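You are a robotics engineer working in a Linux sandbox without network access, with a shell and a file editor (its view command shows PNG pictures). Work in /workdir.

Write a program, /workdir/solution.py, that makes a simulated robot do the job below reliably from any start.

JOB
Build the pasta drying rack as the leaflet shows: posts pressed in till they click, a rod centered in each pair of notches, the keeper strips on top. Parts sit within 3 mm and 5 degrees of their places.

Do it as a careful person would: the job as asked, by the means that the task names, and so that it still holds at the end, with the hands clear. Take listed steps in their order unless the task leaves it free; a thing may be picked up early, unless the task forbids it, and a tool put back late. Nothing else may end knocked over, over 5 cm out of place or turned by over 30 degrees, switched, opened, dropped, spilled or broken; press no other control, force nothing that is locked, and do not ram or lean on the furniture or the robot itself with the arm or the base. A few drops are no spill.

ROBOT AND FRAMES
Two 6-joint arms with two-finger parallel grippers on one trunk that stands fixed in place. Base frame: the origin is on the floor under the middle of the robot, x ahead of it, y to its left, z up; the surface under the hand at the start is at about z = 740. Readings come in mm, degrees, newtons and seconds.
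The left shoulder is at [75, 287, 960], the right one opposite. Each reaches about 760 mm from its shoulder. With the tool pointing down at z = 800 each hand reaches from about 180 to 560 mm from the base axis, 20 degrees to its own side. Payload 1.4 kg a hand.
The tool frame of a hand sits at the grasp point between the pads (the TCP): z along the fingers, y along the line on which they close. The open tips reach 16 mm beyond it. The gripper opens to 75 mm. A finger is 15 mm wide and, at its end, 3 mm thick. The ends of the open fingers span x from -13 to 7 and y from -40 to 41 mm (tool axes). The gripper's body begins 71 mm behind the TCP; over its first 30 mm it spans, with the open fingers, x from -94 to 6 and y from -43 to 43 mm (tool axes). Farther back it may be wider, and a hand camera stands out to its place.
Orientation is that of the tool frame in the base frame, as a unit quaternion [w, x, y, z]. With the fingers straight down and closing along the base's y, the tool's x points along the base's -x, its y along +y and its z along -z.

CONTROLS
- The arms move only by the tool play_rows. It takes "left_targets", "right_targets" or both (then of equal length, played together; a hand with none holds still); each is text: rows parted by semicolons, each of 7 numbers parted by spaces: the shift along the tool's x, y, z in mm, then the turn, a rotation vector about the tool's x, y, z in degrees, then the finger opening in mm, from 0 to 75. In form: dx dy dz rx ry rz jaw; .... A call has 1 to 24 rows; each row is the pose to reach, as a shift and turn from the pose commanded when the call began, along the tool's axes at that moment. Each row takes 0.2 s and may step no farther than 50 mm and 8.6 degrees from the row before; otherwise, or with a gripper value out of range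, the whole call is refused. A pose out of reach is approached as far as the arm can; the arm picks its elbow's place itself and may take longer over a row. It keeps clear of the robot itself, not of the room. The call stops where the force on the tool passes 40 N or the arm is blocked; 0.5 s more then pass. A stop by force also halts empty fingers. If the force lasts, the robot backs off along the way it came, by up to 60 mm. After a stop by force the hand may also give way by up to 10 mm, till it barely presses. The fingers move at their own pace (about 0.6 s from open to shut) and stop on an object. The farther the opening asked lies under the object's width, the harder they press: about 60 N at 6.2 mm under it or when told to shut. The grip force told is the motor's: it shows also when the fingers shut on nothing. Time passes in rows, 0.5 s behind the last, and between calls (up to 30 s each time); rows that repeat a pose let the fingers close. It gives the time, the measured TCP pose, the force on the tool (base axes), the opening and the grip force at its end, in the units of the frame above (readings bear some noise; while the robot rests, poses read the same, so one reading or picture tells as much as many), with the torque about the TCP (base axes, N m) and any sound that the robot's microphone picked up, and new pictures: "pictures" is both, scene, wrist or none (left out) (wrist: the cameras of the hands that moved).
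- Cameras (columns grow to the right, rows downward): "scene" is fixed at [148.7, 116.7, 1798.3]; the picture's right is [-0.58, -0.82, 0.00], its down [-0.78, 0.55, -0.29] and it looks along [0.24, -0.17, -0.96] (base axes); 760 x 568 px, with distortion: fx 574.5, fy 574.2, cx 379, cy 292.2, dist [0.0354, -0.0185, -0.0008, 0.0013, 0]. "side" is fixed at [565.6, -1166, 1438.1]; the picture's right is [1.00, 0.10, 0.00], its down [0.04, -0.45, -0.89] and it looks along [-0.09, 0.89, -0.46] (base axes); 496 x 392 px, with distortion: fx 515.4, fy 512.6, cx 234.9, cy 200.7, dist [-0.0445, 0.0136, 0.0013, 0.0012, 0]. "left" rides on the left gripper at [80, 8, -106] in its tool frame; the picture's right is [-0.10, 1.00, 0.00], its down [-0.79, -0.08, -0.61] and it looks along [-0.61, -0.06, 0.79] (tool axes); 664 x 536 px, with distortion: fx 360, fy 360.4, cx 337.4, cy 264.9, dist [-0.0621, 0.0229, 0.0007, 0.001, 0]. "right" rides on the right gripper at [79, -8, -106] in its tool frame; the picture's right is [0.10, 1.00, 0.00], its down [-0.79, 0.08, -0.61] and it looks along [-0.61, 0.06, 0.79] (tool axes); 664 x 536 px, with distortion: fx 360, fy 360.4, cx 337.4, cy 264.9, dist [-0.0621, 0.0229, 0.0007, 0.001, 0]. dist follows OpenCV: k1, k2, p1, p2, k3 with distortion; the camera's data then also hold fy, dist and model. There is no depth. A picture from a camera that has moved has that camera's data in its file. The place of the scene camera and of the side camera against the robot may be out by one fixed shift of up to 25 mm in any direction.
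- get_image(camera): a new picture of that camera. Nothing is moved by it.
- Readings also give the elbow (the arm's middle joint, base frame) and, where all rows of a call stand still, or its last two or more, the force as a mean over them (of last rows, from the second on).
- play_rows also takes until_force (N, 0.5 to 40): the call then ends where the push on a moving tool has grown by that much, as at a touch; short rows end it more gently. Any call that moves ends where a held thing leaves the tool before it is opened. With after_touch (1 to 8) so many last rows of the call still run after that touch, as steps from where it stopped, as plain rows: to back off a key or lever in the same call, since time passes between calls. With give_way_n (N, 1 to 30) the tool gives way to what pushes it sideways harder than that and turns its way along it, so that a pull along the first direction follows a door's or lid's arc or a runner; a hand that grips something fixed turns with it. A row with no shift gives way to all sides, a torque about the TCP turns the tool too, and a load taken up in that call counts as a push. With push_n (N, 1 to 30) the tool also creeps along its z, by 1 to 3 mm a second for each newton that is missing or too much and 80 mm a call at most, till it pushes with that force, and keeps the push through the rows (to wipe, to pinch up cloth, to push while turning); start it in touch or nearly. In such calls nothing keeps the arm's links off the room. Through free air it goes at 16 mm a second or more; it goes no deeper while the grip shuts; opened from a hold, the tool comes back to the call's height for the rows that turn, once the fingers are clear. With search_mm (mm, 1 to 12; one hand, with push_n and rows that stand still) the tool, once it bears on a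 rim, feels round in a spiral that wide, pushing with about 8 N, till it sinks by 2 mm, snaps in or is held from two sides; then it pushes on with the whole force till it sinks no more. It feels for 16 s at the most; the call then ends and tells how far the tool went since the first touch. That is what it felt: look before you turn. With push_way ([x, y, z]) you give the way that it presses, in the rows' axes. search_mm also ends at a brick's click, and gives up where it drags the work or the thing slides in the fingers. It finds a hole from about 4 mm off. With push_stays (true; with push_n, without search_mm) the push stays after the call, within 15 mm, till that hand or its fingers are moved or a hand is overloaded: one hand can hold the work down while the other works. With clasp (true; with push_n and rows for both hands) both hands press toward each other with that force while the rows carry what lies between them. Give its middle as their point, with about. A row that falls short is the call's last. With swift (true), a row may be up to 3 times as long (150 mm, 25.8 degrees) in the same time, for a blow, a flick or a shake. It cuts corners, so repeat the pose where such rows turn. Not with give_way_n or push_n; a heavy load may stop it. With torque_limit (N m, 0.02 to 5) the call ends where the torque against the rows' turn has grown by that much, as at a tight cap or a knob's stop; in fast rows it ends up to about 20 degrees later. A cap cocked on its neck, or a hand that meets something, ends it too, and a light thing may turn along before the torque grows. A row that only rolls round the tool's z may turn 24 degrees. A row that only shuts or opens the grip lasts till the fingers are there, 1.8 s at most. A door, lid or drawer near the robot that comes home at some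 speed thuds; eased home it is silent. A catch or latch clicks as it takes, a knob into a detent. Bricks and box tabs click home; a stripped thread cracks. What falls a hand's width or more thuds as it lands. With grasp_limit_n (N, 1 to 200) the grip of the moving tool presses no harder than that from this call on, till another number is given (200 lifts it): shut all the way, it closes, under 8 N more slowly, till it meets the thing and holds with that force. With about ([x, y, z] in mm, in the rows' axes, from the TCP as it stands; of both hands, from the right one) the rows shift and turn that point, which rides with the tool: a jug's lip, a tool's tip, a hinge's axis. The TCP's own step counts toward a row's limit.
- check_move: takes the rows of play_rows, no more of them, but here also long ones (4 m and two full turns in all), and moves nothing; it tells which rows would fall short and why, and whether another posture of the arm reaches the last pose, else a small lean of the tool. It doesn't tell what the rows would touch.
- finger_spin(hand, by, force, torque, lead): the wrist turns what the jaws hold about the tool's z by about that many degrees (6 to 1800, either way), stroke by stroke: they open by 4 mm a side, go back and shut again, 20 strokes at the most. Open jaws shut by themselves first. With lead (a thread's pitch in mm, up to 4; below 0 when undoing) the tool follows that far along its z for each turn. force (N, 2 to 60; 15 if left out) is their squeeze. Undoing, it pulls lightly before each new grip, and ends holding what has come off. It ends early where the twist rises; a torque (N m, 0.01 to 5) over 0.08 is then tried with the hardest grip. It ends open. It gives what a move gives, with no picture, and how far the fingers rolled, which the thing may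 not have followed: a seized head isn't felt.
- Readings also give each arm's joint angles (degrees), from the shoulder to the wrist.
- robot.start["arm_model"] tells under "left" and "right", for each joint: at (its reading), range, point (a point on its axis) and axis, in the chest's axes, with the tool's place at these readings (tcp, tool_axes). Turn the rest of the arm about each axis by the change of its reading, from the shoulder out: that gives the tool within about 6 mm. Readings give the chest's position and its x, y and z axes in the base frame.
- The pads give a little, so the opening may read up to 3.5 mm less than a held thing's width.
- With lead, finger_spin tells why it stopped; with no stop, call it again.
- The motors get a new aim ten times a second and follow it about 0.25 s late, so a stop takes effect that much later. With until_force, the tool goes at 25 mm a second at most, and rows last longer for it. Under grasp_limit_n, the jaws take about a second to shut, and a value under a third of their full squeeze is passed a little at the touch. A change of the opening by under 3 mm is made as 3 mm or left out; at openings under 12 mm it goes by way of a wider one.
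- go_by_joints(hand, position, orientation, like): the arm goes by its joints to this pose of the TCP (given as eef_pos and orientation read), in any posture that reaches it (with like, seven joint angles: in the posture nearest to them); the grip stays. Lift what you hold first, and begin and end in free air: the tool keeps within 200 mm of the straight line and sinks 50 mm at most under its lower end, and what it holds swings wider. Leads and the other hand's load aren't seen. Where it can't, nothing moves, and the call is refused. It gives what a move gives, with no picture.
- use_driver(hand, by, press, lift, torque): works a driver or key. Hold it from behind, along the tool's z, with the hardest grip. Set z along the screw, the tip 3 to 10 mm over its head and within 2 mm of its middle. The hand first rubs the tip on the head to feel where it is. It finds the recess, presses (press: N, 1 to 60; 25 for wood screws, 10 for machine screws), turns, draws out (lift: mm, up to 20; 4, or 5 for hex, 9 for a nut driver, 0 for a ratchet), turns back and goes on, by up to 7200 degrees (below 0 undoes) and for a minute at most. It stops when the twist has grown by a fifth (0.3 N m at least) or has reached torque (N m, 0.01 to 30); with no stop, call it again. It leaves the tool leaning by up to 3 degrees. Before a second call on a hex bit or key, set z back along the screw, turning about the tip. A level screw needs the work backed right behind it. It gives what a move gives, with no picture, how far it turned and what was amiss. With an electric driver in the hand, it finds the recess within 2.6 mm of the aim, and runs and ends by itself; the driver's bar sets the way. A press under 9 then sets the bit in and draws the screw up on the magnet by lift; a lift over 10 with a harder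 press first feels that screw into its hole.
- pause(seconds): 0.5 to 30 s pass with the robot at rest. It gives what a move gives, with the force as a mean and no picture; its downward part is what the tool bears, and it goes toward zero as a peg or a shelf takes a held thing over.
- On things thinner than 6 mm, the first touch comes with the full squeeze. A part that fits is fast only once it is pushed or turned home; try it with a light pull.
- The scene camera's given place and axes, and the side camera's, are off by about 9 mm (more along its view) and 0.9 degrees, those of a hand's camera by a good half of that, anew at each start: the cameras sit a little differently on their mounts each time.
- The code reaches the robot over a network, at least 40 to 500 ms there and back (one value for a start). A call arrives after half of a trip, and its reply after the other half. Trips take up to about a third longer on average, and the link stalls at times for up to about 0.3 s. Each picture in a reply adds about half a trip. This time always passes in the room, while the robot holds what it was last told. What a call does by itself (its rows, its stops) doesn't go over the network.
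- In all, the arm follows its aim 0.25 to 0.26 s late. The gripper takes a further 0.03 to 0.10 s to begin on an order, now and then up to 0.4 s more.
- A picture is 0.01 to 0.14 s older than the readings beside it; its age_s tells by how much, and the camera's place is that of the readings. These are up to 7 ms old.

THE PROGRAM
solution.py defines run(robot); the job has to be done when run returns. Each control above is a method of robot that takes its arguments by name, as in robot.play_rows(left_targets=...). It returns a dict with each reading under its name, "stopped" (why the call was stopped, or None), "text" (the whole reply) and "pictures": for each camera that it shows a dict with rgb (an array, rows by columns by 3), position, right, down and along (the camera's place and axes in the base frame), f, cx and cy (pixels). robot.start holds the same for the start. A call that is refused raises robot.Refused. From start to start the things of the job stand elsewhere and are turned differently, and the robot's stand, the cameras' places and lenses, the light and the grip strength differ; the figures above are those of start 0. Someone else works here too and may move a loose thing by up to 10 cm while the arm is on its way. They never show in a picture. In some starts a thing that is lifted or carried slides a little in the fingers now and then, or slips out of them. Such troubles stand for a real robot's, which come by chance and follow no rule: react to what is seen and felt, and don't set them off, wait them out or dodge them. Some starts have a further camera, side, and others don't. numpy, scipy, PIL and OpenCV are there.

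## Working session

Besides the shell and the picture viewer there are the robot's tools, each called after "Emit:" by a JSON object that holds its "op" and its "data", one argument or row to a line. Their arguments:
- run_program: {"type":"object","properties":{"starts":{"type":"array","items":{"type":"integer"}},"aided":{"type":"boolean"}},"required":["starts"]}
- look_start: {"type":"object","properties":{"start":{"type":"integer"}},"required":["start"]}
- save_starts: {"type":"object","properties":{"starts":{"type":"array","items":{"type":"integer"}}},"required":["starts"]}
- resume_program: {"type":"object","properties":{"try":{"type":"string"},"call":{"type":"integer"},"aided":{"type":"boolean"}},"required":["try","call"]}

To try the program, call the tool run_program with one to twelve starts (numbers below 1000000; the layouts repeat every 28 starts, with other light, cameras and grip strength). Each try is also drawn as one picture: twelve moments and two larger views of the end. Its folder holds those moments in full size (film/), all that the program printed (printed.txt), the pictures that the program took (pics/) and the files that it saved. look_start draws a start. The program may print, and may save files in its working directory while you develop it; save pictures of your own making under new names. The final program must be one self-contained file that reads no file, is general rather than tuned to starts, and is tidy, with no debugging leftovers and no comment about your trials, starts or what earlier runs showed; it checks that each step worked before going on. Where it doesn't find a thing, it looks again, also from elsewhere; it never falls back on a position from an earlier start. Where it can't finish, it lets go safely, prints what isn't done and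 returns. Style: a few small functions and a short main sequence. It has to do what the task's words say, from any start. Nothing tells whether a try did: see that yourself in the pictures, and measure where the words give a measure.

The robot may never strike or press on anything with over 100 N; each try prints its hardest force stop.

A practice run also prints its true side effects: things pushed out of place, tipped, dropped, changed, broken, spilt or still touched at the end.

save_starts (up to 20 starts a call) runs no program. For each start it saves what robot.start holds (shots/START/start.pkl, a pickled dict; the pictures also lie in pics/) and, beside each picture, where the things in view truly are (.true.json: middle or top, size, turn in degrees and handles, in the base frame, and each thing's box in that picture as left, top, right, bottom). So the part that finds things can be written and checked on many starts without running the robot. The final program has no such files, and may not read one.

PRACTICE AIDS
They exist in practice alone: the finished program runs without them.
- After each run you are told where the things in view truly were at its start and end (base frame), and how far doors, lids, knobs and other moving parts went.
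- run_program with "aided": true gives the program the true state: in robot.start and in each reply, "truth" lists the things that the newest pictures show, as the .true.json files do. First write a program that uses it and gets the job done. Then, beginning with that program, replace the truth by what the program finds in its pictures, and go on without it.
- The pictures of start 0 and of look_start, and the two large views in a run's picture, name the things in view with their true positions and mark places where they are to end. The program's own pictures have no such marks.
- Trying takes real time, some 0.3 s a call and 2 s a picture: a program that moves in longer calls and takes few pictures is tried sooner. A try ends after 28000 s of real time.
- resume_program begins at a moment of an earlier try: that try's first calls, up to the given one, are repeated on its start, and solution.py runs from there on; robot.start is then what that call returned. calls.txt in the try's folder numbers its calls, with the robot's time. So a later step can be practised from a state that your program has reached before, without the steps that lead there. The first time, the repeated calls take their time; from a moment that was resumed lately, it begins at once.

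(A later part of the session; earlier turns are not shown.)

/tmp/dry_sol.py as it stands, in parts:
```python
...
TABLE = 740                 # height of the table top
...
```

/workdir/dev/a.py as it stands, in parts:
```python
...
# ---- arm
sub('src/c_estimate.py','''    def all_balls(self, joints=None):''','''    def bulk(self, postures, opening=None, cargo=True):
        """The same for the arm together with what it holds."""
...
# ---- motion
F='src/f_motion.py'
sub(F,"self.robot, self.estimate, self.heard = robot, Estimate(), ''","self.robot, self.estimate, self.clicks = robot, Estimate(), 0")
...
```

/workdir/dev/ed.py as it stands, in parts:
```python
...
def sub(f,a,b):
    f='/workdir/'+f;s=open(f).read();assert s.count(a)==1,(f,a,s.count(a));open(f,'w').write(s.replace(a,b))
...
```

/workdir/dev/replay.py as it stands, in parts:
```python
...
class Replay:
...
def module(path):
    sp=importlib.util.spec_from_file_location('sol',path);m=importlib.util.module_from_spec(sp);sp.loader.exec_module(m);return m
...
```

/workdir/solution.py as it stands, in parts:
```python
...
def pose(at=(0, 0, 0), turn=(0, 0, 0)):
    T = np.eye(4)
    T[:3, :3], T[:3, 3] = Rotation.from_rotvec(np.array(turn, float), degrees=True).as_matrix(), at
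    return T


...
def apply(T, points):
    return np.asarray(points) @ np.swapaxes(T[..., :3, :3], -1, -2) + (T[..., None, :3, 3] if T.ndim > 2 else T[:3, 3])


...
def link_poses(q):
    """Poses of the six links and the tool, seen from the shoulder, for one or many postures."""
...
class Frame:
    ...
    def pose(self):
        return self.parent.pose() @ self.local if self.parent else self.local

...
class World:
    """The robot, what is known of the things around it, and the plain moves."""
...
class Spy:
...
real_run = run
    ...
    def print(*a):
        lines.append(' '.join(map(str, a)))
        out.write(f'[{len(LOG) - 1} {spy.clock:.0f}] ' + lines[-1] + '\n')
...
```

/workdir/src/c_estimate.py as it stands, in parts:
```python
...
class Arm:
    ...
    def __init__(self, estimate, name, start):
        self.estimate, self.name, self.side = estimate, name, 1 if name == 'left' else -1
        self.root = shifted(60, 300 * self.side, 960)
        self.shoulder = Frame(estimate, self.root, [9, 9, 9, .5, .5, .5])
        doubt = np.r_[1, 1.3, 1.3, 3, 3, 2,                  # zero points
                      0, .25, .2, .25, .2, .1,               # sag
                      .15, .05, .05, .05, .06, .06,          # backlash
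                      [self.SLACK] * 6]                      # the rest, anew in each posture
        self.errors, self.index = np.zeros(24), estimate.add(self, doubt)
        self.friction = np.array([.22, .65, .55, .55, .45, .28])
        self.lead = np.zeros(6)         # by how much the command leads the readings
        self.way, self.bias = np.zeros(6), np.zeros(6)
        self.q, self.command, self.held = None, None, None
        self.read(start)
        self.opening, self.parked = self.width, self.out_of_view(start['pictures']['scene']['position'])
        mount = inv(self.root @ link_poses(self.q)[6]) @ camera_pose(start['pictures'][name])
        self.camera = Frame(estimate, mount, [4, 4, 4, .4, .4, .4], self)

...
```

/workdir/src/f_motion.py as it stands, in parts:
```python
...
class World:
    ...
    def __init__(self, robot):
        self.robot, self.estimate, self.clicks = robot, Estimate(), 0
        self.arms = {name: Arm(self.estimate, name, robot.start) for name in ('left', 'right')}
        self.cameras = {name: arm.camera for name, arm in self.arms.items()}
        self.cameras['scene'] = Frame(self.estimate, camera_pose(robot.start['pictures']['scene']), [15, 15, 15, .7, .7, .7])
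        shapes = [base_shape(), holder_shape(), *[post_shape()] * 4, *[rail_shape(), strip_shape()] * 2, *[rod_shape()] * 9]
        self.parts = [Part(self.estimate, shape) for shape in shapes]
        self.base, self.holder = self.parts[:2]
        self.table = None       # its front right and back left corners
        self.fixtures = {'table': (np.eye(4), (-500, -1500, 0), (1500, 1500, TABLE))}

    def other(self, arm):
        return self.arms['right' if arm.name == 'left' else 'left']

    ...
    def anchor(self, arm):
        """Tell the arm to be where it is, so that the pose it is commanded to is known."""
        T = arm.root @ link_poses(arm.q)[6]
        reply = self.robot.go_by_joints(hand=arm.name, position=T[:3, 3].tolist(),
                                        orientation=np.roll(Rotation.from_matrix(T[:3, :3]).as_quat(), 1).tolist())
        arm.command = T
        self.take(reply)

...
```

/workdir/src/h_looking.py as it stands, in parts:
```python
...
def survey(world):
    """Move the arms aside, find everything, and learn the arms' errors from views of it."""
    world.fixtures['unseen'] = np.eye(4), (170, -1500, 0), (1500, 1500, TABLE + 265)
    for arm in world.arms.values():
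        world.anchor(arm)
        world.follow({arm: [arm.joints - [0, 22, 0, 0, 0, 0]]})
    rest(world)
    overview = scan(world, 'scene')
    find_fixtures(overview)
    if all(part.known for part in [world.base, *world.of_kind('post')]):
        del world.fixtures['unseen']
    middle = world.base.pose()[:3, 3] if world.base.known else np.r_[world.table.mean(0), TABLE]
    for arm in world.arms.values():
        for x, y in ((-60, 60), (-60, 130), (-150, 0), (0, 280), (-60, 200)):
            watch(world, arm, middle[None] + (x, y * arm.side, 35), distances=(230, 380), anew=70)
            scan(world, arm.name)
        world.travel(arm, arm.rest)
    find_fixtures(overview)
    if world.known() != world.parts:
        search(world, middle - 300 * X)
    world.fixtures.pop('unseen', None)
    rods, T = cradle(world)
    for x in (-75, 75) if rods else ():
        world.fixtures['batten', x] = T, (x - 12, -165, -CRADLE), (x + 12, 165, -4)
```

```bash
cd /workdir; cat src/i_building.py src/z_main.py; cat dev/wrap.py dev/mk.sh dev/ed.py
```

```text
# ---------------------------------------------------------------- making room and building

def loose(world, *kinds):
    return [part for part in world.parts if part.kind in kinds and part.known and part.seat is None]


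def empty_seats(world, kind):
    return [seat for seat in SEATS[kind] if not any(part.seat is seat for part in world.parts)]


def resting_places(world, part, reserved=()):
    """Poses where a part may lie for a while: on the free table, or for a rail across the rods."""
    balls, solids = part.shape.balls(), world.solids([part, 'table']) + BODY + list(reserved)
    n = 3000
    places = np.tile(np.eye(4), (n, 1, 1))
    places[:, :3, :3] = Rotation.from_euler('z', RANDOM.uniform(0, 180, (n, 1)), degrees=True).as_matrix()
    places[:, :2, 3] = RANDOM.uniform(world.table[0], (600, world.table[1, 1]), (n, 2))
    places[:, 2, 3] = TABLE + part.shape.solids[:, 5].max()
    middles = apply(places, balls[:, :3])
    on_table = ((middles[..., :2] > world.table[0] + 25) & (middles[..., :2] < world.table[1] - 25)).all((1, 2))
    places = list(places[on_table][gaps(middles[on_table], solids).min(1) > 38][:25])
    rods, T = cradle(world)
    if part.kind == 'rail' and len(rods) == 9:
        across = [T @ pose((x, 0, 17), 90 * Z) for x in (-70, -35, 0, 35, 70)]
        others = world.solids([part, 'table', *rods, ('batten', -75), ('batten', 75)])
        places = [T for T in across if gaps(apply(T, balls[:, :3]), others).min() > 35] + places[:5]
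    return places


def set_aside(world, part, onward, reserved=(), limit=np.inf):
    """Move a part to a place from which it can be taken on to one of the onward poses, at a cost within the limit."""
    if part.kind == 'post':
        places = {k: world.base.pose() @ seat for k, seat in enumerate(empty_seats(world, 'post'))}
    else:
        places = dict(enumerate(resting_places(world, part, reserved)))
    hover = TENON + HOVER if part.kind == 'post' else 30
    while places:
        plan = best_plan(world, [part], alike(part.kind, list(places.values())), hover)
        if plan is None:
            break
        k = min(places, key=lambda k: norm(places[k][:3, 3] - plan.goal[:3, 3]))
        double = copy.copy(part)
        double.local, double.parent, part.known = places.pop(k), None, False
        fits = len(onward) and best_plan(world, [double], onward, FITS[part.kind].entry + HOVER)
        part.known = True
        if not len(onward) or fits and fits.cost < limit:
            print('aside', part.kind, plan.arm.name, round(plan.cost, 1), plan.goal[:3, 3], round(fits.cost, 1) if len(onward) else '')  # DEV
            install(world, plan, empty_seats(world, 'post')[k]) if part.kind == 'post' else lay_down(world, plan)
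            part.seat = None
            return True
    return False


def fill(world, kind, seat):
    """Put a part into this seat; where no one grasp does that well, by way of a stop in between."""
    T = world.base.pose() @ seat
    goals, parts = alike(kind, T), loose(world, kind)
    first = [part for part in parts if any(arm.held is part for arm in world.arms.values())]
    first = first or [part for part in parts if part.parent is world.base or norm(part.pose()[:3, 3] - T[:3, 3]) < 60]
    parts = first[:1] or sorted(parts, key=lambda part: part.pose()[0, 3])[:4]
    plan = best_plan(world, parts, goals, FITS[kind].entry + HOVER)
    cost = plan.cost if plan else np.inf
    if cost > 14 and any(set_aside(world, part, goals, limit=cost - 8) for part in parts):
        plan = best_plan(world, loose(world, kind), goals, FITS[kind].entry + HOVER)
    if plan is None:
        raise Trouble(f'no way to bring a {kind} to its place')
    print('fill', kind, seat[:2, 3], plan.arm.name, round(plan.cost, 1), plan.hold[:3, 3], plan.hold[:3, 2], 't', world.robot.clock)  # DEV
    install(world, plan, seat)


def berth(world):
    """The place for the base that the hands reach well and that it can slide to, and the bars in the way."""
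    now, bars_ = world.base.pose(), loose(world, 'rail', 'strip')
    corners = np.array([(180, 85, 15), (-180, 85, 15), (-180, -85, 15), (180, -85, 15)])
    outline = np.concatenate([np.linspace(a, b, 20) for a, b in zip(corners, np.roll(corners, 1, 0))])
    goals = np.array([now] + [shifted(x - now[0, 3], y, 0) @ now @ turned(0, 0, turn) for x, y, turn in
                              itertools.product(range(350, int(now[0, 3]), 15), range(-60, 61, 10), range(-15, 16, 5))])
    swept = np.array([apply(between(now, goal, 8), outline) for goal in goals])
    fixed = world.solids([world.base, *world.of_kind('post'), *bars_, 'table', 'leaflet']) + BODY
    room = {bar: gaps(swept, [solid for solid in world.solids() if np.allclose(solid[0], bar.pose())]).min(2) for bar in bars_}
    costs = (np.maximum(0, apply(goals, [(0, -GAUGE, 0)])[:, 0, 0] - 425) / 5 + np.abs(goals[:, 0, 0]) * 8
             + np.abs(goals[:, 1, 3] - now[1, 3]) / 40 + 2 * (np.arange(len(goals)) > 0)
             + np.maximum(0, world.table[0, 0] + 10 - swept[:, -1, :, 0].min(1)) + 40 * np.exp(-gaps(swept, fixed).min((1, 2)) / 4))
    for bar, gap in room.items():
        if bar.kind == 'strip':
            costs += 8 * (gap.min(1) < 8) + 4 * np.exp(-gap[:, -1] / 25)
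    k = costs.argmin()
    print('berth', now[:2, 3], goals[k, :2, 3], turn_of(now)[2], turn_of(goals[k])[2], costs[k], costs[0], world.table.ravel())  # DEV
    return (goals[k], [bar for bar in bars_ if room[bar][k].min() < (8 if bar.kind == 'strip' else 50)]) if k else (None, [])


def pull(world, goal):
    """Slide the base to the goal, with a hand low on each of its two posts."""
    posts = sorted((post for post in world.of_kind('post') if post.seat is not None), key=lambda post: -post.pose()[1, 3])
    plans = [plan_grip(world, arm, post, (50, 70, 90, 110), goal @ post.local) for arm, post in zip(world.arms.values(), posts)]
    if not all(plans):
        raise Trouble('no way to take hold of the base')
    print('pull', [(round(p.cost, 1), p.hold[:3, 3].round(), p.hold[:3, 2].round(2)) for p in plans])  # DEV
    rest(world)
    gripping, before = [], world.base.pose()
    try:
        for plan in plans:
            grasp(world, plan)
            gripping.append(plan)
        grips = {arm: inv(before) @ arm.pose() for arm in world.arms.values()}
        steps = int(norm(offset(before, goal)[:3]) / 20) + 2
        for way in np.r_[between(before, goal, 3 * steps), [goal] * 3].reshape(-1, 3, 4, 4):
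            world.follow({arm: arm.posture(way @ grip) for arm, grip in grips.items()}, 2)
            for arm, grip in grips.items():
                arm.bias += .6 * (arm.posture(way[-1] @ grip) - arm.joints)
            world.base.put(way[-1], 8 * NUDGE + [0, 0, .2, .1, .1, 0])
            print('  pulling', [(arm.pose() - way[-1] @ grip)[:3, 3] for arm, grip in grips.items()])  # DEV
    finally:
        for plan in gripping:
            plan.arm.bias = np.zeros(6)
        world.follow({arm: [arm.joints] * 2 for arm in world.arms.values()})
        for plan in gripping:
            let_go(world, plan.arm, plan.part)
    for part, cameras in ((world.base, ('scene', 'left', 'right')), *zip(posts, (['left'], ['right']))):
        if not confirm(world, part, cameras, 10 * NUDGE if part is world.base else [3, 0, 0, 0, 1, 1]):
            part.lose()
    print('pulled', offset(goal, world.base.pose()))  # DEV


def bring_base_near(world):
    """The top of the rack is within reach only if the base stands near."""
    review(world)
    goal, in_the_way = berth(world)
    if goal is not None:
        reserved = [(T, (-180, -85, 0), (180, 85, 30), False) for T in between(world.base.pose(), goal, 3)]
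        for bar in sorted(in_the_way, key=lambda bar: bar.kind):
            if not set_aside(world, bar, alike(bar.kind, goal @ SEATS[bar.kind]), reserved):
                raise Trouble(f'no place to set a {bar.kind} aside')
        pull(world, goal)


def recover(world):
    """After a step that failed: find out what the hands hold and where everything is."""
    for arm in world.arms.values():
        if arm.held and arm.width < EMPTY:
            arm.held.lose()
            arm.held = None
    if world.known() != world.parts:
        review(world)
    for part in world.parts:
        if part.seat is not None and not sits(world, part, part.seat):
            part.seat = None


def persist(world, step, *arguments, tries=6):
    """Try a step till it works; tells whether it did."""
    for attempt in range(tries):
        try:
            if attempt or world.known() != world.parts:
                recover(world)
            step(world, *arguments)
            return True
        except (Trouble, world.robot.Refused) as trouble:
            print(f'{step.__name__}: {trouble}')
    return False


def audit(world, kind):
    """Look from both hands whether the parts of this kind still sit in their places."""
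    seated = [part for part in world.of_kind(kind) if part.seat is not None]
    for part in seated:
        part.blur(FITS[kind].looseness)
    for arm in world.arms.values():
        watch(world, arm, apply(world.base.pose(), [(x * arm.side, y, RAIL_LEVEL) for x in (0, SPAN) for y in (-110, 110)]))
        parts = world.known()
        for part, (due, seen) in zip(parts, world.view(arm.name).fit(parts)[0]):
            if part in seated and seen < .5 * due - 10:
                print('  audit', part.kind, round(due), round(seen))  # DEV
                part.lose()
    recover(world)


def complete(world, kind):
    """Fill all seats of a kind and see that they are; tells whether that worked."""
    for _ in range(3):
        filled = [persist(world, fill, kind, seat) for seat in empty_seats(world, kind)]
        if not all(filled) or not all(persist(world, press, post) for post in world.of_kind('post')):
            return False
        persist(world, audit, kind)
        if not empty_seats(world, kind):
            return True
    return False


def withdraw(world):
    """Put down whatever the hands hold, and move them clear."""
    for arm in world.arms.values():
        if arm.held and not set_aside(world, arm.held, []):
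            balls = arm.held.shape.balls()
            world.glide(arm, shifted(0, 0, TABLE - (apply(arm.held.pose(), balls[:, :3])[:, 2] - balls[:, 3]).min()) @ arm.pose(), 40)
            arm.held.put(arm.held.pose(), 5)
            let_go(world, arm, arm.held)
    rest(world)


def build(world):
    """The leaflet's steps in their order, as far as they work."""
    for seat in SEATS['post'][:2]:
        if not persist(world, fill, 'post', seat):
            return
    for post in world.of_kind('post'):
        if post.seat is not None:
            persist(world, press, post, tries=1)
    persist(world, bring_base_near)
    all(complete(world, kind) for kind in SEATS)


def run(robot):
    world = World(robot)
    try:
        survey(world)
        build(world)
    except (Trouble, robot.Refused) as trouble:
        print(trouble)
    persist(world, withdraw)
    undone = [f'{len(empty_seats(world, kind))} {kind}s to place' for kind in SEATS if empty_seats(world, kind)]
    undone += ['posts to press in'] * (not all(post.clicked for post in world.of_kind('post')))
    print('Not done: ' + ', '.join(undone) if undone else 'The rack is built.')


# ---- DEV wrapper
import pickle, time, traceback
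np.set_printoptions(precision=2, suppress=True, linewidth=200)
LOG = []


class Spy:
    def __init__(self, robot):
        self.r, self.start, self.Refused, self.clock = robot, robot.start, robot.Refused, 0
        LOG.append(('start', {}, robot.start))

    def __getattr__(self, name):
        def call(**kw):
            try:
                r = getattr(self.r, name)(**kw)
            except self.Refused as e:
                LOG.append((name, kw, str(e)))
                raise
            k = dict(r)
            k['pictures'] = {n: dict(p, rgb=cv2.imencode('.png', p['rgb'])[1]) for n, p in r.get('pictures', {}).items()}
            LOG.append((name, kw, k))
            self.clock = r.get('clock', self.clock)
            return r
        return call


real_run = run


def run(robot):
    global print
    import builtins
    t, spy, out, lines = time.time(), Spy(robot), open('dev.txt', 'w'), []

    def print(*a):
        lines.append(' '.join(map(str, a)))
        out.write(f'[{len(LOG) - 1} {spy.clock:.0f}] ' + lines[-1] + '\n')
    try:
        real_run(spy)
    except Exception:
        print(traceback.format_exc()[-700:])
    finally:
        out.close()
        pickle.dump(LOG, open('log.pkl', 'wb'))
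        builtins.print(lines[-1], '| troubles', sum(':' in l for l in lines[:-1]), 'real', round(time.time() - t), 'cpu', round(time.process_time()))
#!/bin/bash
# mk.sh exp.py : experiment build;  mk.sh : dev build of the full program;  mk.sh dry : only /tmp/dry_sol.py
cd /workdir/dev
cat ../src/[a-z]_*.py wrap.py > /tmp/dry_sol.py
if [ "$1" = dry ]; then exit; elif [ -n "$1" ]; then cat ../src/[a-y]_*.py aid.py $1 wrap.py > ../solution.py; else cp /tmp/dry_sol.py ../solution.py; fi
python -m py_compile ../solution.py && wc -l ../solution.py
import re
def sub(f,a,b):
    f='/workdir/'+f;s=open(f).read();assert s.count(a)==1,(f,a,s.count(a));open(f,'w').write(s.replace(a,b))
def redef(f,name,new):
    """replace the def (or class) `name` in file f"""
    f='/workdir/'+f;L=open(f).read().split('\n')
    k=[i for i,l in enumerate(L) if re.match(r'\s*(def|class) %s[(:]'%name,l)];assert len(k)==1,(f,name,k);i=k[0]
    ind=len(L[i])-len(L[i].lstrip());j=i+1
    while j<len(L) and (not L[j].strip() or len(L[j])-len(L[j].lstrip())>ind): j+=1
    while not L[j-1].strip(): j-=1
    L[i:j]=new.strip('\n').split('\n') if new.strip() else [];open(f,'w').write('\n'.join(L))
```

```bash
cd /workdir/dev; cp -r ../src ../src_015; cat > /tmp/e.py <<'E'
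from ed import *
sub('src/c_estimate.py',"self.opening, self.parked = self.width, self.out_of_view","self.opening, self.parked = 75, self.out_of_view")
sub('src/f_motion.py',"""        self.fixtures = {'table': (np.eye(4), (-500, -1500, 0), (1500, 1500, TABLE))}
""","""        self.fixtures = {'table': (np.eye(4), (-500, -1500, 0), (1500, 1500, TABLE))}
        for arm in self.arms.values():
            self.anchor(arm)
""")
sub('src/h_looking.py',"""        world.anchor(arm)
        world.follow""","""        world.follow""")
E
python /tmp/e.py; cat calls.py show.py det.py why.py replay.py lib.py; cat dry.py fake.py
```

```text
from rp import *
import sys
L=load(sys.argv[1]);a,b=map(float,sys.argv[2:4]);t=0
for i,(n,kw,r) in enumerate(L):
    if isinstance(r,dict): t=r.get('clock',t)
    if a<=t<=b:
        if isinstance(r,str): print(i,n,'REFUSED',r[:200]);continue
        if n=='get_image': print(i,'img',kw['camera'],end='; ');continue
        if n!='play_rows': print(i,t,n,extra(r))
        for h in('left','right'):
            if h+'_targets' in kw: print(i,t,h,kw[h+'_targets'].count(';')+1,r[h+'_eef_pos'],r[h+'_gripper_width'],r[h+'_contact_force'],[e for e in extra(r) if 'so far' not in e] or '')
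"""show.py run i j k ... : overlays of the fits for the pictures of these calls"""
from lib import *
import replay,sys
want=[int(a) for a in sys.argv[2:]];ims={}
def hook(m,v,i,t):
    for k in want:
        if np.array_equal(v.picture['rgb'][::50,::50],P[k]):
            im=replay.overlay(m,v);im=cv2.resize(im,(664,536),interpolation=cv2.INTER_AREA);cv2.putText(im,str(k),(5,25),0,.8,(255,255,0),2);ims[k]=im
P={i:p['rgb'][::50,::50] for i,c,p in pics(sys.argv[1]) if i in want}
replay.go(sys.argv[1],max(want)+4,hook)
for i,c,p in pics(sys.argv[1]):
    if i in want and i not in ims: ims[i]=cv2.resize(gamma(p['rgb'],.75),(664,536))
im=grid([ims[k] for k in want],3 if len(want)>4 else 2);save(im)
from fake import *
import sys,time,builtins,replay,lib,json
def one(d,verbose):
    n=int(re.findall(r'\d+$',d)[0]);f=Fake(n%28);T=f.start['truth']
    if 'start' in d:
        L=load(d);f.start=L[0][2];w=World(f)
        for a in w.arms.values(): a.read(L[6][2])
        P=L[7][2]['pictures']['scene'];P['rgb']=cv2.imdecode(P['rgb'],1)
    else: f.start=shot(n);w=World(f);P=f.start['pictures']['scene']
    v=View(w,'scene',P);t0=time.time();log=[]
    lib.print=print if verbose else (lambda *a,**k:log.append(a))
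    for k in('base','holder','post','rail','strip','rod'):
        for p in w.of_kind(k):
            if not find(v,p): break
    E=[];o='';sh=w.base.pose()[:2,3]-[t for t in T if 'base' in t['name']][0]['centre'][:2] if w.base.known else 0
    for p in w.parts:
        c=[t for t in T if t['name'].split()[-1]==p.kind]
        if not p.known: o+=' -'+p.kind;continue
        if not c or p.kind=='post': continue
        C=np.array([t['centre'][:2] for t in c],float)
        if p.kind=='rod': C=np.linspace(C[0],C[-1],9) if len(C)==9 else C
        E.append((p.kind,min(p.pose()[:2,3]-sh-C,key=norm)+sh))
    m=np.median([e for k,e in E],0);bad=[(k,np.round(e-m)) for k,e in E if norm(e-m)>15]
    print(d,'%.0fs'%(time.time()-t0),'shift',m,'missing',o,'bad',bad,'pale',np.round([a[1] for a in log if 'pale' in a[0]],2),flush=True)
    return replay.overlay(lib,v)
if __name__=='__main__':
    import re
    ns=sys.argv[1:];save(grid([one(n,len(ns)<2) for n in ns],min(2,len(ns))))
import numpy as np
from scipy.spatial.distance import cdist
def why(m,w,arm,q):
    out={}
    for n,b in w.fixtures.items(): out[n]=[(*b,False)]
    for k,p in enumerate(w.parts):
        if p.known and p is not arm.held: out[p.kind+str(k)]=[s for s in w.solids() if np.allclose(s[0],p.pose())]
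    mid,r=arm.balls(q,max(arm.width,arm.opening));mid=mid[0]
    if arm.held:
        b=arm.held.shape.balls();T=arm.shoulder.local@m.link_poses(q)[6]@np.linalg.inv(arm.pose())@arm.held.pose()
        mid,r=np.r_[mid,m.apply(T,b[:,:3])],np.r_[r,b[:,3]]
    res={}
    for n,s in out.items(): g=m.gaps(mid,s)-r;res[n]=(g.min(),g.argmin())
    g=m.gaps(mid,m.BODY)-r;res['body']=(g.min()-12,g.argmin())
    o=w.other(arm).all_balls();g=(cdist(mid,o[:,:3])-r[:,None]-o[:,3]).min(1);res['other']=(g.min()-25,g.argmin())
    g=(cdist(mid[m.FIRST_OF_HAND+2:],mid[:m.FIRST_OF_WRIST])-r[m.FIRST_OF_HAND+2:,None]-r[:m.FIRST_OF_WRIST]).min(1);res['own']=(g.min()-10,g.argmin())
    return ' '.join(f'{n}:{v:.0f}({i})' for n,(v,i) in sorted(res.items(),key=lambda t:t[1][0])[:3])
def patch(m):
    route=m.World.route
    def r2(w,arm,goal,*a,**k):
        way=route(w,arm,goal,*a,**k)
        if way is None and not a[0]:
            import traceback
            print('   NOROUTE',arm.name,[f.name for f in traceback.extract_stack()[-5:-1]],arm.joints.round(),why(m,w,arm,arm.joints),'->',np.round(goal),why(m,w,arm,goal),flush=True)
        return way
    m.World.route=r2
"""re-runs a try's own solution on its logged replies; hooks see every fit"""
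import importlib.util,os,sys,glob,pickle,cv2,numpy as np
np.set_printoptions(precision=2,suppress=True,linewidth=200)
class End(BaseException): pass
class Replay:
    class Refused(Exception): pass
    def __init__(s,run,stop=None):
        s.dir=glob.glob(f'/workdir/runs/{run}*')[0]
        s.L=pickle.load(open(s.dir+'/log.pkl','rb'));s.start=s.L[0][2];s.i=0;s.stop=stop or len(s.L)
    def __getattr__(s,name):
        def call(**kw):
            s.i+=1
            if s.i>=min(s.stop,len(s.L)): raise End
            n,k,r=s.L[s.i]
            if n!=name: print('DIVERGED at',s.i,n,name);raise End
            if isinstance(r,str): raise s.Refused(r)
            r=dict(r);r['pictures']={c:dict(p,rgb=cv2.imdecode(p['rgb'],1)) for c,p in r['pictures'].items()}
            return r
        return call
def module(path):
    sp=importlib.util.spec_from_file_location('sol',path);m=importlib.util.module_from_spec(sp);sp.loader.exec_module(m);return m
def overlay(m,v,parts=None,scale=1,g=.75):
    w=v.world;parts=parts or [p for p in w.parts if p.known]
    im=cv2.resize((255*np.minimum(v.image/255,1)**g).astype(np.uint8),None,fx=scale,fy=scale,interpolation=cv2.INTER_CUBIC)
    px,n,sort,owner,wt,J=v.edges(parts)
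    if len(px):
        where,like=m.edge_candidates(v.image,px,n,sort,4);miss,tr=m.nearest_edges(where,like,.8);hit=(tr>.12)&(abs(miss)<1.3)
        for p,h in zip(px,hit): cv2.circle(im,tuple(np.round(((p+.5)*scale-.5)*8).astype(int)),8 if scale>1 else 5,(0,255,0) if h else (255,0,0),-1,cv2.LINE_AA,3)
    return im
def go(run,stop=None,hook=None,path=None,quiet=True):
    r=Replay(run,stop);m=module(path or r.dir+'/solution.py');box={}
    init=m.World.__init__
    def init2(s,*a): box['w']=s;init(s,*a)
    m.World.__init__=init2
    fit=m.View.fit
    def fit2(s,*a,**k):
        t=fit(s,*a,**k)
        if hook: hook(m,s,r.i,t)
        return t
    m.View.fit=fit2
    if quiet: m.print=lambda *a,**k:None
    try: m.real_run(m.Spy(r))
    except End: pass
    except m.Trouble as e: print('Trouble',e)
    return m,box.get('w'),r
import glob,pickle,os
import numpy as np
np.set_printoptions(precision=2,suppress=True,linewidth=200)
for f in sorted(glob.glob('/workdir/src/[a-y]_*.py')): exec(compile(open(f).read(),f,'exec'))
def load(run): return pickle.load(open(glob.glob(f'/workdir/runs/{run}*/log.pkl')[0],'rb'))
def save(im,name='m'): cv2.imwrite(f'/workdir/pics/{name}.png',im[...,::-1])
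def shot(s): return pickle.load(open(f'/workdir/shots/{s}/start.pkl','rb'))
def grid(ims,cols):
    h=max(i.shape[0] for i in ims);w=max(i.shape[1] for i in ims)
    L=[np.pad(i,((0,h-i.shape[0]),(0,w-i.shape[1]),(0,0))) for i in ims]
    while len(L)%cols: L.append(L[0]*0)
    return np.vstack([np.hstack(L[i:i+cols]) for i in range(0,len(L),cols)])
def gamma(im,g=.6): return (255*(im/255.)**g).astype(np.uint8)
def pics(run):
    L=load(run);out=[]
    for i,(n,kw,r) in enumerate(L):
        if isinstance(r,dict):
            for c,p in r.get('pictures',{}).items():
                if p['rgb'].ndim<3: p['rgb']=cv2.imdecode(p['rgb'],1)
                out.append((i,c,p))
    return out
"""dry run of the whole plan on a kinematic robot with true poses; pictures only for the fixtures"""
from fake import *
import replay,sys,time,os,subprocess
def dry(n,verbose):
    m=replay.module('/tmp/dry_sol.py');f=Fake(n);T=f.start['truth'];log=[]
    def pr(*a,**k):
        s=' '.join(map(str,a));log.append(s)
        if verbose and not s.startswith('  ') or verbose>1: print(s,flush=True)
    import why;why.patch(m)
    m.print=pr;m.confirm=lambda *a,**k:True;m.review=m.rest;m.audit=lambda *a:None
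    y=m.Arm.yielding;m.Arm.yielding=staticmethod(lambda j,f,p=(0,0,0):y(j,f,p)*(np.isscalar(f) and type(f) is int))
    init=m.Arm.__init__
    def i2(s,*a): init(s,*a);s.friction=np.full(6,1e-3)
    m.Arm.__init__=i2
    def scan(w,c):
        v=m.View(w,'scene',f.start['pictures']['scene'])
        if not w.base.known:
            todo={k:w.of_kind(k) for k in('base','rail','strip','rod')};P=[]
            for t in T:
                k=t['name'].split()[-1];c=t['centre']
                if k=='post': P.append(np.array(c))
                if k in todo:
                    p=todo[k].pop();p.known=True;p.put(pose((c[0],c[1],dict(base=740,rail=751,strip=746,rod=758)[k]),(0,0,t['yaw']%180)),0)
            P.sort(key=lambda c:c[0]);d=P[1]-P[0];c=P[0]+1.5*d
            w.holder.put(pose((c[0],c[1],740),(0,0,np.degrees(np.arctan2(d[1],d[0])))),0);w.holder.known=True
            for p,x in zip(w.of_kind('post'),(-105,-35,35,105)): p.put(w.holder.pose()@shifted(x,0,24)@UP,0,w.holder);p.known=True
            # line the scene camera up with the truth
            v.fit([p for p in w.parts if p.known],.2)
        return v
    def grasp(w,plan,g=m.grasp): f.grip=m.jaws_for(plan.part.kind,plan.hold)[0]-1;g(w,plan)
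    m.grasp=grasp
    def fol(w,ways,forces=0,g=m.World.follow):
        g(w,ways,forces)
        if np.ndim(forces) and forces[-1]>9: w.clicks+=1
    m.World.follow=fol
    m.scan=scan;t0=time.time();res='ok'
    m.real_run(m.Spy(f));res=log[-1]
    costs=[l.split(']')[1].split()[:2] for l in log if l.startswith('fill ')]
    print(n,res,'cpu %.0f sim %.0f'%(time.time()-t0,f.clock),' '.join(a[0]+c for a,c in costs),'|',sum(l.startswith('aside') for l in log),'aside',[l for l in log if ':' in l][:3],flush=True)
if __name__=='__main__':
    v=sum(a=='-v' for a in sys.argv)
    for n in [int(a) for a in sys.argv[1:] if a!='-v']: dry(n,v)
"""kinematic stand-in for the robot, to catch plain errors"""
from lib import *
import lay
class Fake:
    class Refused(Exception): pass
    def __init__(s,n):
        s.start=shot(n);s.start['truth']=lay.truth(n);s.T={};s.w={};s.clock=0
        for h in('left','right'):
            o=s.start[h+'_orientation'];T=shifted(*s.start[h+'_eef_pos']);T[:3,:3]=Rotation.from_quat(o[1:]+o[:1]).as_matrix();s.T[h]=T;s.w[h]=75
    def reply(s):
        r=dict(text='',stopped=None,clock=s.clock,pictures={})
        for h,g in(('left',1),('right',-1)):
            q=joint_angles(shifted(-60,-300*g,-960)@s.T[h]);assert leeway(q)>-.5,q
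            r[h+'_joint angles']=np.insert(q*[-g,1,1,1,g,-g]+[0,0,90,0,90,0],2,0);r[h+'_eef_pos']=s.T[h][:3,3].tolist();r[h+'_gripper_width']=s.w[h];r[h+'_contact_force']=[0,0,0]
        return r
    def go_by_joints(s,hand,position,orientation):
        T=shifted(*position);T[:3,:3]=Rotation.from_quat(np.roll(orientation,-1)).as_matrix();s.T[hand]=T;s.clock+=1;return s.reply()
    def play_rows(s,**kw):
        for h in('left','right'):
            if h+'_targets' in kw:
                R=np.array([r.split() for r in kw[h+'_targets'].split(';')],float);assert len(R)<=24
                P=[np.eye(4)]+[pose(r[:3],r[3:6]) for r in R]
                for A,B in zip(P,P[1:]): d=offset(A,B);assert norm(d[:3])<50 and norm(d[3:])<8.6
                s.T[h]=s.T[h]@P[-1];s.w[h]=R[-1,6] or s.grip
        s.clock+=.2*len(R)+.8;return s.reply()
    def get_image(s,camera):
        s.clock+=.5;p=s.start['pictures'][camera];return dict(pictures={camera:dict(p,rgb=p['rgb']*0)})Traceback (most recent call last):
  File "/tmp/e.py", line 1, in <module>
    from ed import *
ModuleNotFoundError: No module named 'ed'
```

```bash
cd /workdir/runs; grep -n -E "over|down|fill|in hand|not go|confirm" 015_start46/dev.txt | head -120
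```

```text
108:[30 78] fill post [160.  62.] right 4.1 [175.   0.   0.] [-0.42  0.   -0.91] t 77.5
110:[34 88]   confirm post ('right', 'scene') [[118, 117], [41, 36]] [140. 140.]
113:[41 96]   confirm post ('right', 'scene') [[72, 63], [8, 7]] [140. 140.]
114:[41 96]   in hand [176.63   0.1   -0.69] [-0.42  0.   -0.91] 20.7
115:[46 104]   confirm post ('left', 'right', 'scene') [[74, 69], [88, 51], [12, 11]] [271. 265.]
116:[46 104]   in hand [176.83   0.04  -0.87] [-0.42  0.   -0.91] 20.7
117:[53 114]   over [ 1.77 20.96] [-0.26 -0.09  0.02]
118:[54 115]   down 7 [ 5.8 16.6] [2.  1.4 3.4]
119:[58 117]   confirm post ('left', 'right', 'scene') [[89, 81], [88, 51], [13, 11]] [266. 259.]
120:[58 117]   in hand [176.82  -0.04  -1.15] [-0.4   0.   -0.91] 20.7
121:[61 122]   over [ 1.21 18.68] [-0.21  0.13  0.11]
122:[62 123]   down 7 [ 5.73 16.97] [1.  1.6 2.6]
123:[66 125]   confirm post ('left', 'right', 'scene') [[85, 79], [87, 50], [12, 11]] [267. 260.]
124:[66 125]   in hand [176.94  -0.09  -1.04] [-0.4   0.   -0.92] 20.7
125:[73 134]   over [ 2.52 26.47] [-0.03 -0.37  0.35]
126:[74 136]   down 7 [ 8.58 16.96] [2.5 3.5 2.9]
127:[78 138]   confirm post ('left', 'right', 'scene') [[86, 76], [87, 49], [12, 10]] [268. 258.]
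128:[78 138]   in hand [177.07  -0.08  -0.88] [-0.39  0.   -0.92] 20.7
129:[84 146]   over [ 6.02 20.14] [-0.24  1.03  0.17]
130:[88 148]   confirm post ('left', 'right', 'scene') [[86, 78], [88, 51], [13, 12]] [267. 260.]
131:[88 148]   in hand [176.71  -0.15  -0.42] [-0.39  0.   -0.92] 20.7
132:[91 152]   over [ 0.94 24.38] [ 0.01 -0.4  -0.11]
133:[92 154]   down 7 [ 3.98 16.71] [-0.5 -0.3  1.9]
134:[96 156]   confirm post ('left', 'right', 'scene') [[85, 79], [88, 49], [12, 12]] [267. 260.]
135:[96 156]   in hand [176.61  -0.15  -0.48] [-0.38  0.   -0.92] 20.7
136:[99 161]   over [ 1.11 23.14] [-0.27 -0.23 -0.15]
137:[100 163]   down 7 [ 6.25 17.01] [-0.3  1.1  4.2]
138:[104 164]   confirm post ('left', 'right', 'scene') [[86, 77], [88, 50], [13, 11]] [269. 262.]
139:[104 164]   in hand [176.83  -0.17  -0.44] [-0.38  0.   -0.93] 20.7
140:[109 171]   over [ 0.84 20.31] [-0.06 -0.17 -0.03]
141:[110 173]   down 7 [ 4.53 16.91] [1.4 0.3 1.6]
142:[114 175]   confirm post ('left', 'right', 'scene') [[84, 77], [88, 49], [12, 11]] [270. 264.]
143:[114 175]   in hand [176.7   -0.17  -0.23] [-0.38  0.   -0.93] 20.7
144:[121 184]   over [ 2.27 25.39] [-0.06 -0.49 -0.06]
145:[122 186]   down 7 [ 1.07 12.72] [ 0.  -0.3  1.9]
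146:[126 188]   confirm post ('left', 'right', 'scene') [[92, 84], [88, 50], [12, 10]] [266. 261.]
147:[126 188]   in hand [176.59  -0.19  -0.44] [-0.39  0.   -0.92] 20.7
148:[133 197]   over [ 0.44 19.84] [-0.26  0.01  0.07]
149:[134 199]   down 7 [ 5.58 16.84] [-1.8 -1.   2.3]
150:[138 201]   confirm post ('left', 'right', 'scene') [[86, 78], [89, 50], [13, 11]] [268. 262.]
151:[138 201]   in hand [176.41  -0.19  -0.31] [-0.39  0.   -0.92] 20.7
152:[141 206]   over [ 1.01 21.86] [ 0.12  0.06 -0.03]
153:[142 207]   down 7 [10.95 17.58] [3.1 1.9 3.3]
154:[143 209] fill: a post does not go in
155:[143 209] fill post [160.  62.] right 0.2 [176.41  -0.19  -0.31] [-0.39  0.   -0.92] t 208.8
157:[148 213]   confirm post ('left', 'right', 'scene') [[86, 6], [88, 48], [12, 11]] [266. 258.]
158:[148 213]   confirm post ('left', 'right', 'scene') [[89, 79], [88, 50], [12, 11]] [266. 260.]
159:[148 213]   in hand [176.67  -0.2   -0.71] [-0.35  0.   -0.94] 20.7
160:[151 219]   over [ 0.93 20.73] [-0.14 -0.19  0.05]
161:[152 220]   down 7 [ 3.88 16.83] [-0.2 -1.1  1.2]
162:[156 222]   confirm post ('left', 'right', 'scene') [[88, 82], [87, 49], [13, 11]] [271. 261.]
163:[156 222]   in hand [176.41  -0.18  -0.32] [-0.35 -0.   -0.94] 20.6
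164:[159 226]   over [ 0.33 23.77] [ 0.04 -0.13  0.04]
165:[160 228]   down 7 [ 5.54 17.39] [1.4 1.  2.8]
166:[164 230]   confirm post ('left', 'right', 'scene') [[85, 77], [86, 48], [12, 11]] [266. 260.]
167:[164 230]   in hand [176.82  -0.18  -0.6 ] [-0.35 -0.   -0.94] 20.6
168:[171 239]   over [ 2.78 24.57] [ 0.04 -0.53  0.06]
169:[172 241]   down 7 [ 7.7  16.07] [0.4 0.3 2.5]
170:[176 243]   confirm post ('left', 'right', 'scene') [[88, 79], [87, 48], [12, 11]] [266. 259.]
171:[176 243]   in hand [176.36  -0.21  -0.23] [-0.34 -0.   -0.94] 20.6
172:[181 250]   over [ 0.63 19.6 ] [0.07 0.04 0.03]
173:[182 252]   down 7 [ 4.9  16.94] [0.1 0.1 2.4]
174:[186 253]   confirm post ('left', 'right', 'scene') [[84, 76], [86, 48], [13, 12]] [268. 260.]
175:[186 253]   in hand [176.64  -0.23  -0.26] [-0.34 -0.   -0.94] 20.6
176:[191 260]   over [ 0.85 21.91] [ 0.17 -0.35  0.1 ]
177:[192 262]   down 7 [ 1.62 14.82] [0.  0.2 3.8]
178:[196 264]   confirm post ('left', 'right', 'scene') [[88, 79], [87, 47], [13, 12]] [265. 259.]
179:[196 264]   in hand [176.5   -0.25  -0.15] [-0.34 -0.   -0.94] 20.6
180:[199 269]   over [ 0.84 20.02] [-0.01 -0.12 -0.15]
181:[200 270]   down 7 [ 1.85 15.25] [-1.8 -0.3  2.4]
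182:[204 272]   confirm post ('left', 'right', 'scene') [[90, 81], [87, 50], [13, 12]] [265. 258.]
183:[204 272]   in hand [176.27  -0.27  -0.1 ] [-0.34 -0.   -0.94] 20.6
184:[207 277]   over [ 0.89 20.89] [-0.2   0.1   0.05]
185:[208 279]   down 7 [ 4.58 17.36] [-0.5  0.7  2.6]
186:[212 280]   confirm post ('left', 'right', 'scene') [[86, 80], [87, 48], [12, 11]] [265. 259.]
187:[212 280]   in hand [176.8   -0.27  -0.22] [-0.34 -0.   -0.94] 20.6
188:[219 290]   over [ 2.77 24.47] [-0.02 -0.62 -0.1 ]
189:[220 292]   down 7 [ 1.66 14.88] [-0.4 -1.9  3.2]
190:[224 293]   confirm post ('left', 'right', 'scene') [[88, 81], [87, 50], [13, 11]] [265. 259.]
191:[224 293]   in hand [176.24  -0.26   0.04] [-0.34 -0.   -0.94] 20.6
192:[227 298]   over [ 1.19 20.02] [0.09 0.32 0.02]
193:[228 300]   down 7 [ 3.87 16.78] [-1.9 -1.3  2. ]
194:[232 301]   confirm post ('left', 'right', 'scene') [[85, 77], [87, 48], [13, 12]] [265. 259.]
195:[232 301]   in hand [176.36  -0.33   0.06] [-0.33 -0.   -0.94] 20.6
196:[235 306]   over [ 1.19 20.07] [-0.14  0.16 -0.17]
197:[236 308]   down 7 [ 4.3  16.64] [-1.2 -1.4  2.8]
198:[237 309] fill: a post does not go in
199:[237 309] fill post [160.  62.] right 0.1 [176.36  -0.33   0.06] [-0.33 -0.   -0.94] t 309.2
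201:[242 313]   confirm post ('left', 'right', 'scene') [[82, 74], [87, 49], [13, 12]] [266. 260.]
202:[242 313]   in hand [176.32  -0.32  -0.09] [-0.33 -0.   -0.95] 20.6
203:[249 322]   over [ 2.34 22.81] [ 0.03 -0.28  0.09]
204:[250 324]   down 7 [ 3.23 15.43] [-0.3 -0.5  3.3]
205:[254 326]   confirm post ('left', 'right', 'scene') [[89, 81], [87, 50], [12, 11]] [266. 261.]
206:[254 326]   in hand [176.24  -0.29  -0.01] [-0.32 -0.   -0.95] 20.5
207:[261 335]   over [ 3.33 23.04] [ 0.36 -0.25 -0.09]
208:[265 336]   confirm post ('left', 'right', 'scene') [[96, 87], [87, 50], [14, 11]] [269. 262.]
209:[265 336]   in hand [176.07  -0.31   0.29] [-0.32 -0.   -0.95] 20.5
210:[270 344]   over [ 0.47 23.49] [ 0.03 -0.03  0.04]
211:[271 346]   down 7 [ 6.31 16.79] [-1.5 -1.6  2.6]
212:[275 348]   confirm post ('left', 'right', 'scene') [[84, 75], [86, 45], [13, 12]] [270. 261.]
213:[275 348]   in hand [176.48  -0.31  -0.06] [-0.31 -0.   -0.95] 20.5
214:[278 352]   over [ 0.26 17.04] [0.13 0.12 0.01]
215:[279 354]   down 7 [ 3.33 16.11] [0.7 2.7 2.2]
216:[283 356]   confirm post ('left', 'right', 'scene') [[83, 75], [87, 50], [13, 11]] [266. 258.]
217:[283 356]   in hand [176.05  -0.32  -0.02] [-0.31 -0.   -0.95] 20.5
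218:[290 366]   over [ 2.92 24.43] [ 0.3  -0.42  0.01]
219:[291 368]   down 7 [ 4.62 16.64] [-1.3  0.   1.5]
220:[295 369]   confirm post ('left', 'right', 'scene') [[88, 79], [86, 53], [13, 12]] [266. 257.]
221:[295 369]   in hand [176.04  -0.33  -0.03] [-0.3  -0.   -0.95] 20.5
222:[300 376]   over [ 0.87 21.99] [ 0.01 -0.07  0.05]
223:[301 378]   down 7 [ 2.56 16.73] [-0.1  0.8  1.9]
224:[305 380]   confirm post ('left', 'right', 'scene') [[84, 76], [87, 47], [13, 11]] [266. 260.]
225:[305 380]   in hand [175.86  -0.32   0.5 ] [-0.3  -0.   -0.95] 20.5
226:[308 384]   over [ 0.61 24.51] [ 0.03 -0.47 -0.  ]
227:[309 386]   down 7 [ 1.88 15.42] [0.5 0.2 1.7]
228:[313 388]   confirm post ('left', 'right', 'scene') [[87, 79], [86, 47], [13, 11]] [266. 259.]
229:[313 388]   in hand [176.22  -0.31   0.18] [-0.3  -0.   -0.95] 20.5
230:[316 392]   over [ 0.31 22.82] [-0.03 -0.09 -0.02]
231:[317 394]   down 7 [ 1.14 14.47] [-2.8 -1.9  3.7]
232:[321 396]   confirm post ('left', 'right', 'scene') [[88, 80], [88, 48], [13, 12]] [266. 258.]
```

```bash
cd /workdir/dev; export PYTHONPATH=. OMP_NUM_THREADS=1 OPENBLAS_NUM_THREADS=1; python /tmp/e.py; cat > /tmp/j.py <<'E'
import replay,sys,numpy as np
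run,a,b=sys.argv[1],int(sys.argv[2]),int(sys.argv[3])
r=replay.Replay(run,b);m=replay.module(r.dir+'/solution.py')
fol=m.World.follow
def f2(w,ways,forces=0,**k):
    bef={arm:(arm.joints.copy(),arm.q.copy()) for arm in ways}
    fol(w,ways,forces,**k)
    if r.i>=a:
      for arm,P in ways.items():
        s=''
        if arm.held and arm.held.kind=='post':
            T=arm.shoulder.local@m.link_poses(P[-1])[6]@arm.held.local
            s=m.apply(arm.held.pose(),[(-16,0,0)])[0]-m.apply(T,[(-16,0,0)])[0]
        print(r.i,len(P),'want',P[-1]-bef[arm][0],'err',arm.joints-P[-1],'lead',arm.lead,'way',arm.way.astype(int),'bias',arm.bias,s)
m.World.follow=f2
m.print=lambda *x,**k: print('     ',*x) if r.i>=a and ('over' in x[0] or 'down' in x[0]) else None
try: m.real_run(m.Spy(r))
except replay.End: pass
E
time python /tmp/j.py 015_start46 46 112
```

```text
Traceback (most recent call last):
  File "/tmp/j.py", line 1, in <module>
    import replay,sys,numpy as np
  File "/workdir/dev/replay.py", line 2, in <module>
    import importlib.util,os,sys,glob,pickle,cv2,numpy as np
ModuleNotFoundError: No module named 'cv2'

real	0m0.029s
user	0m0.029s
sys	0m0.000s
```

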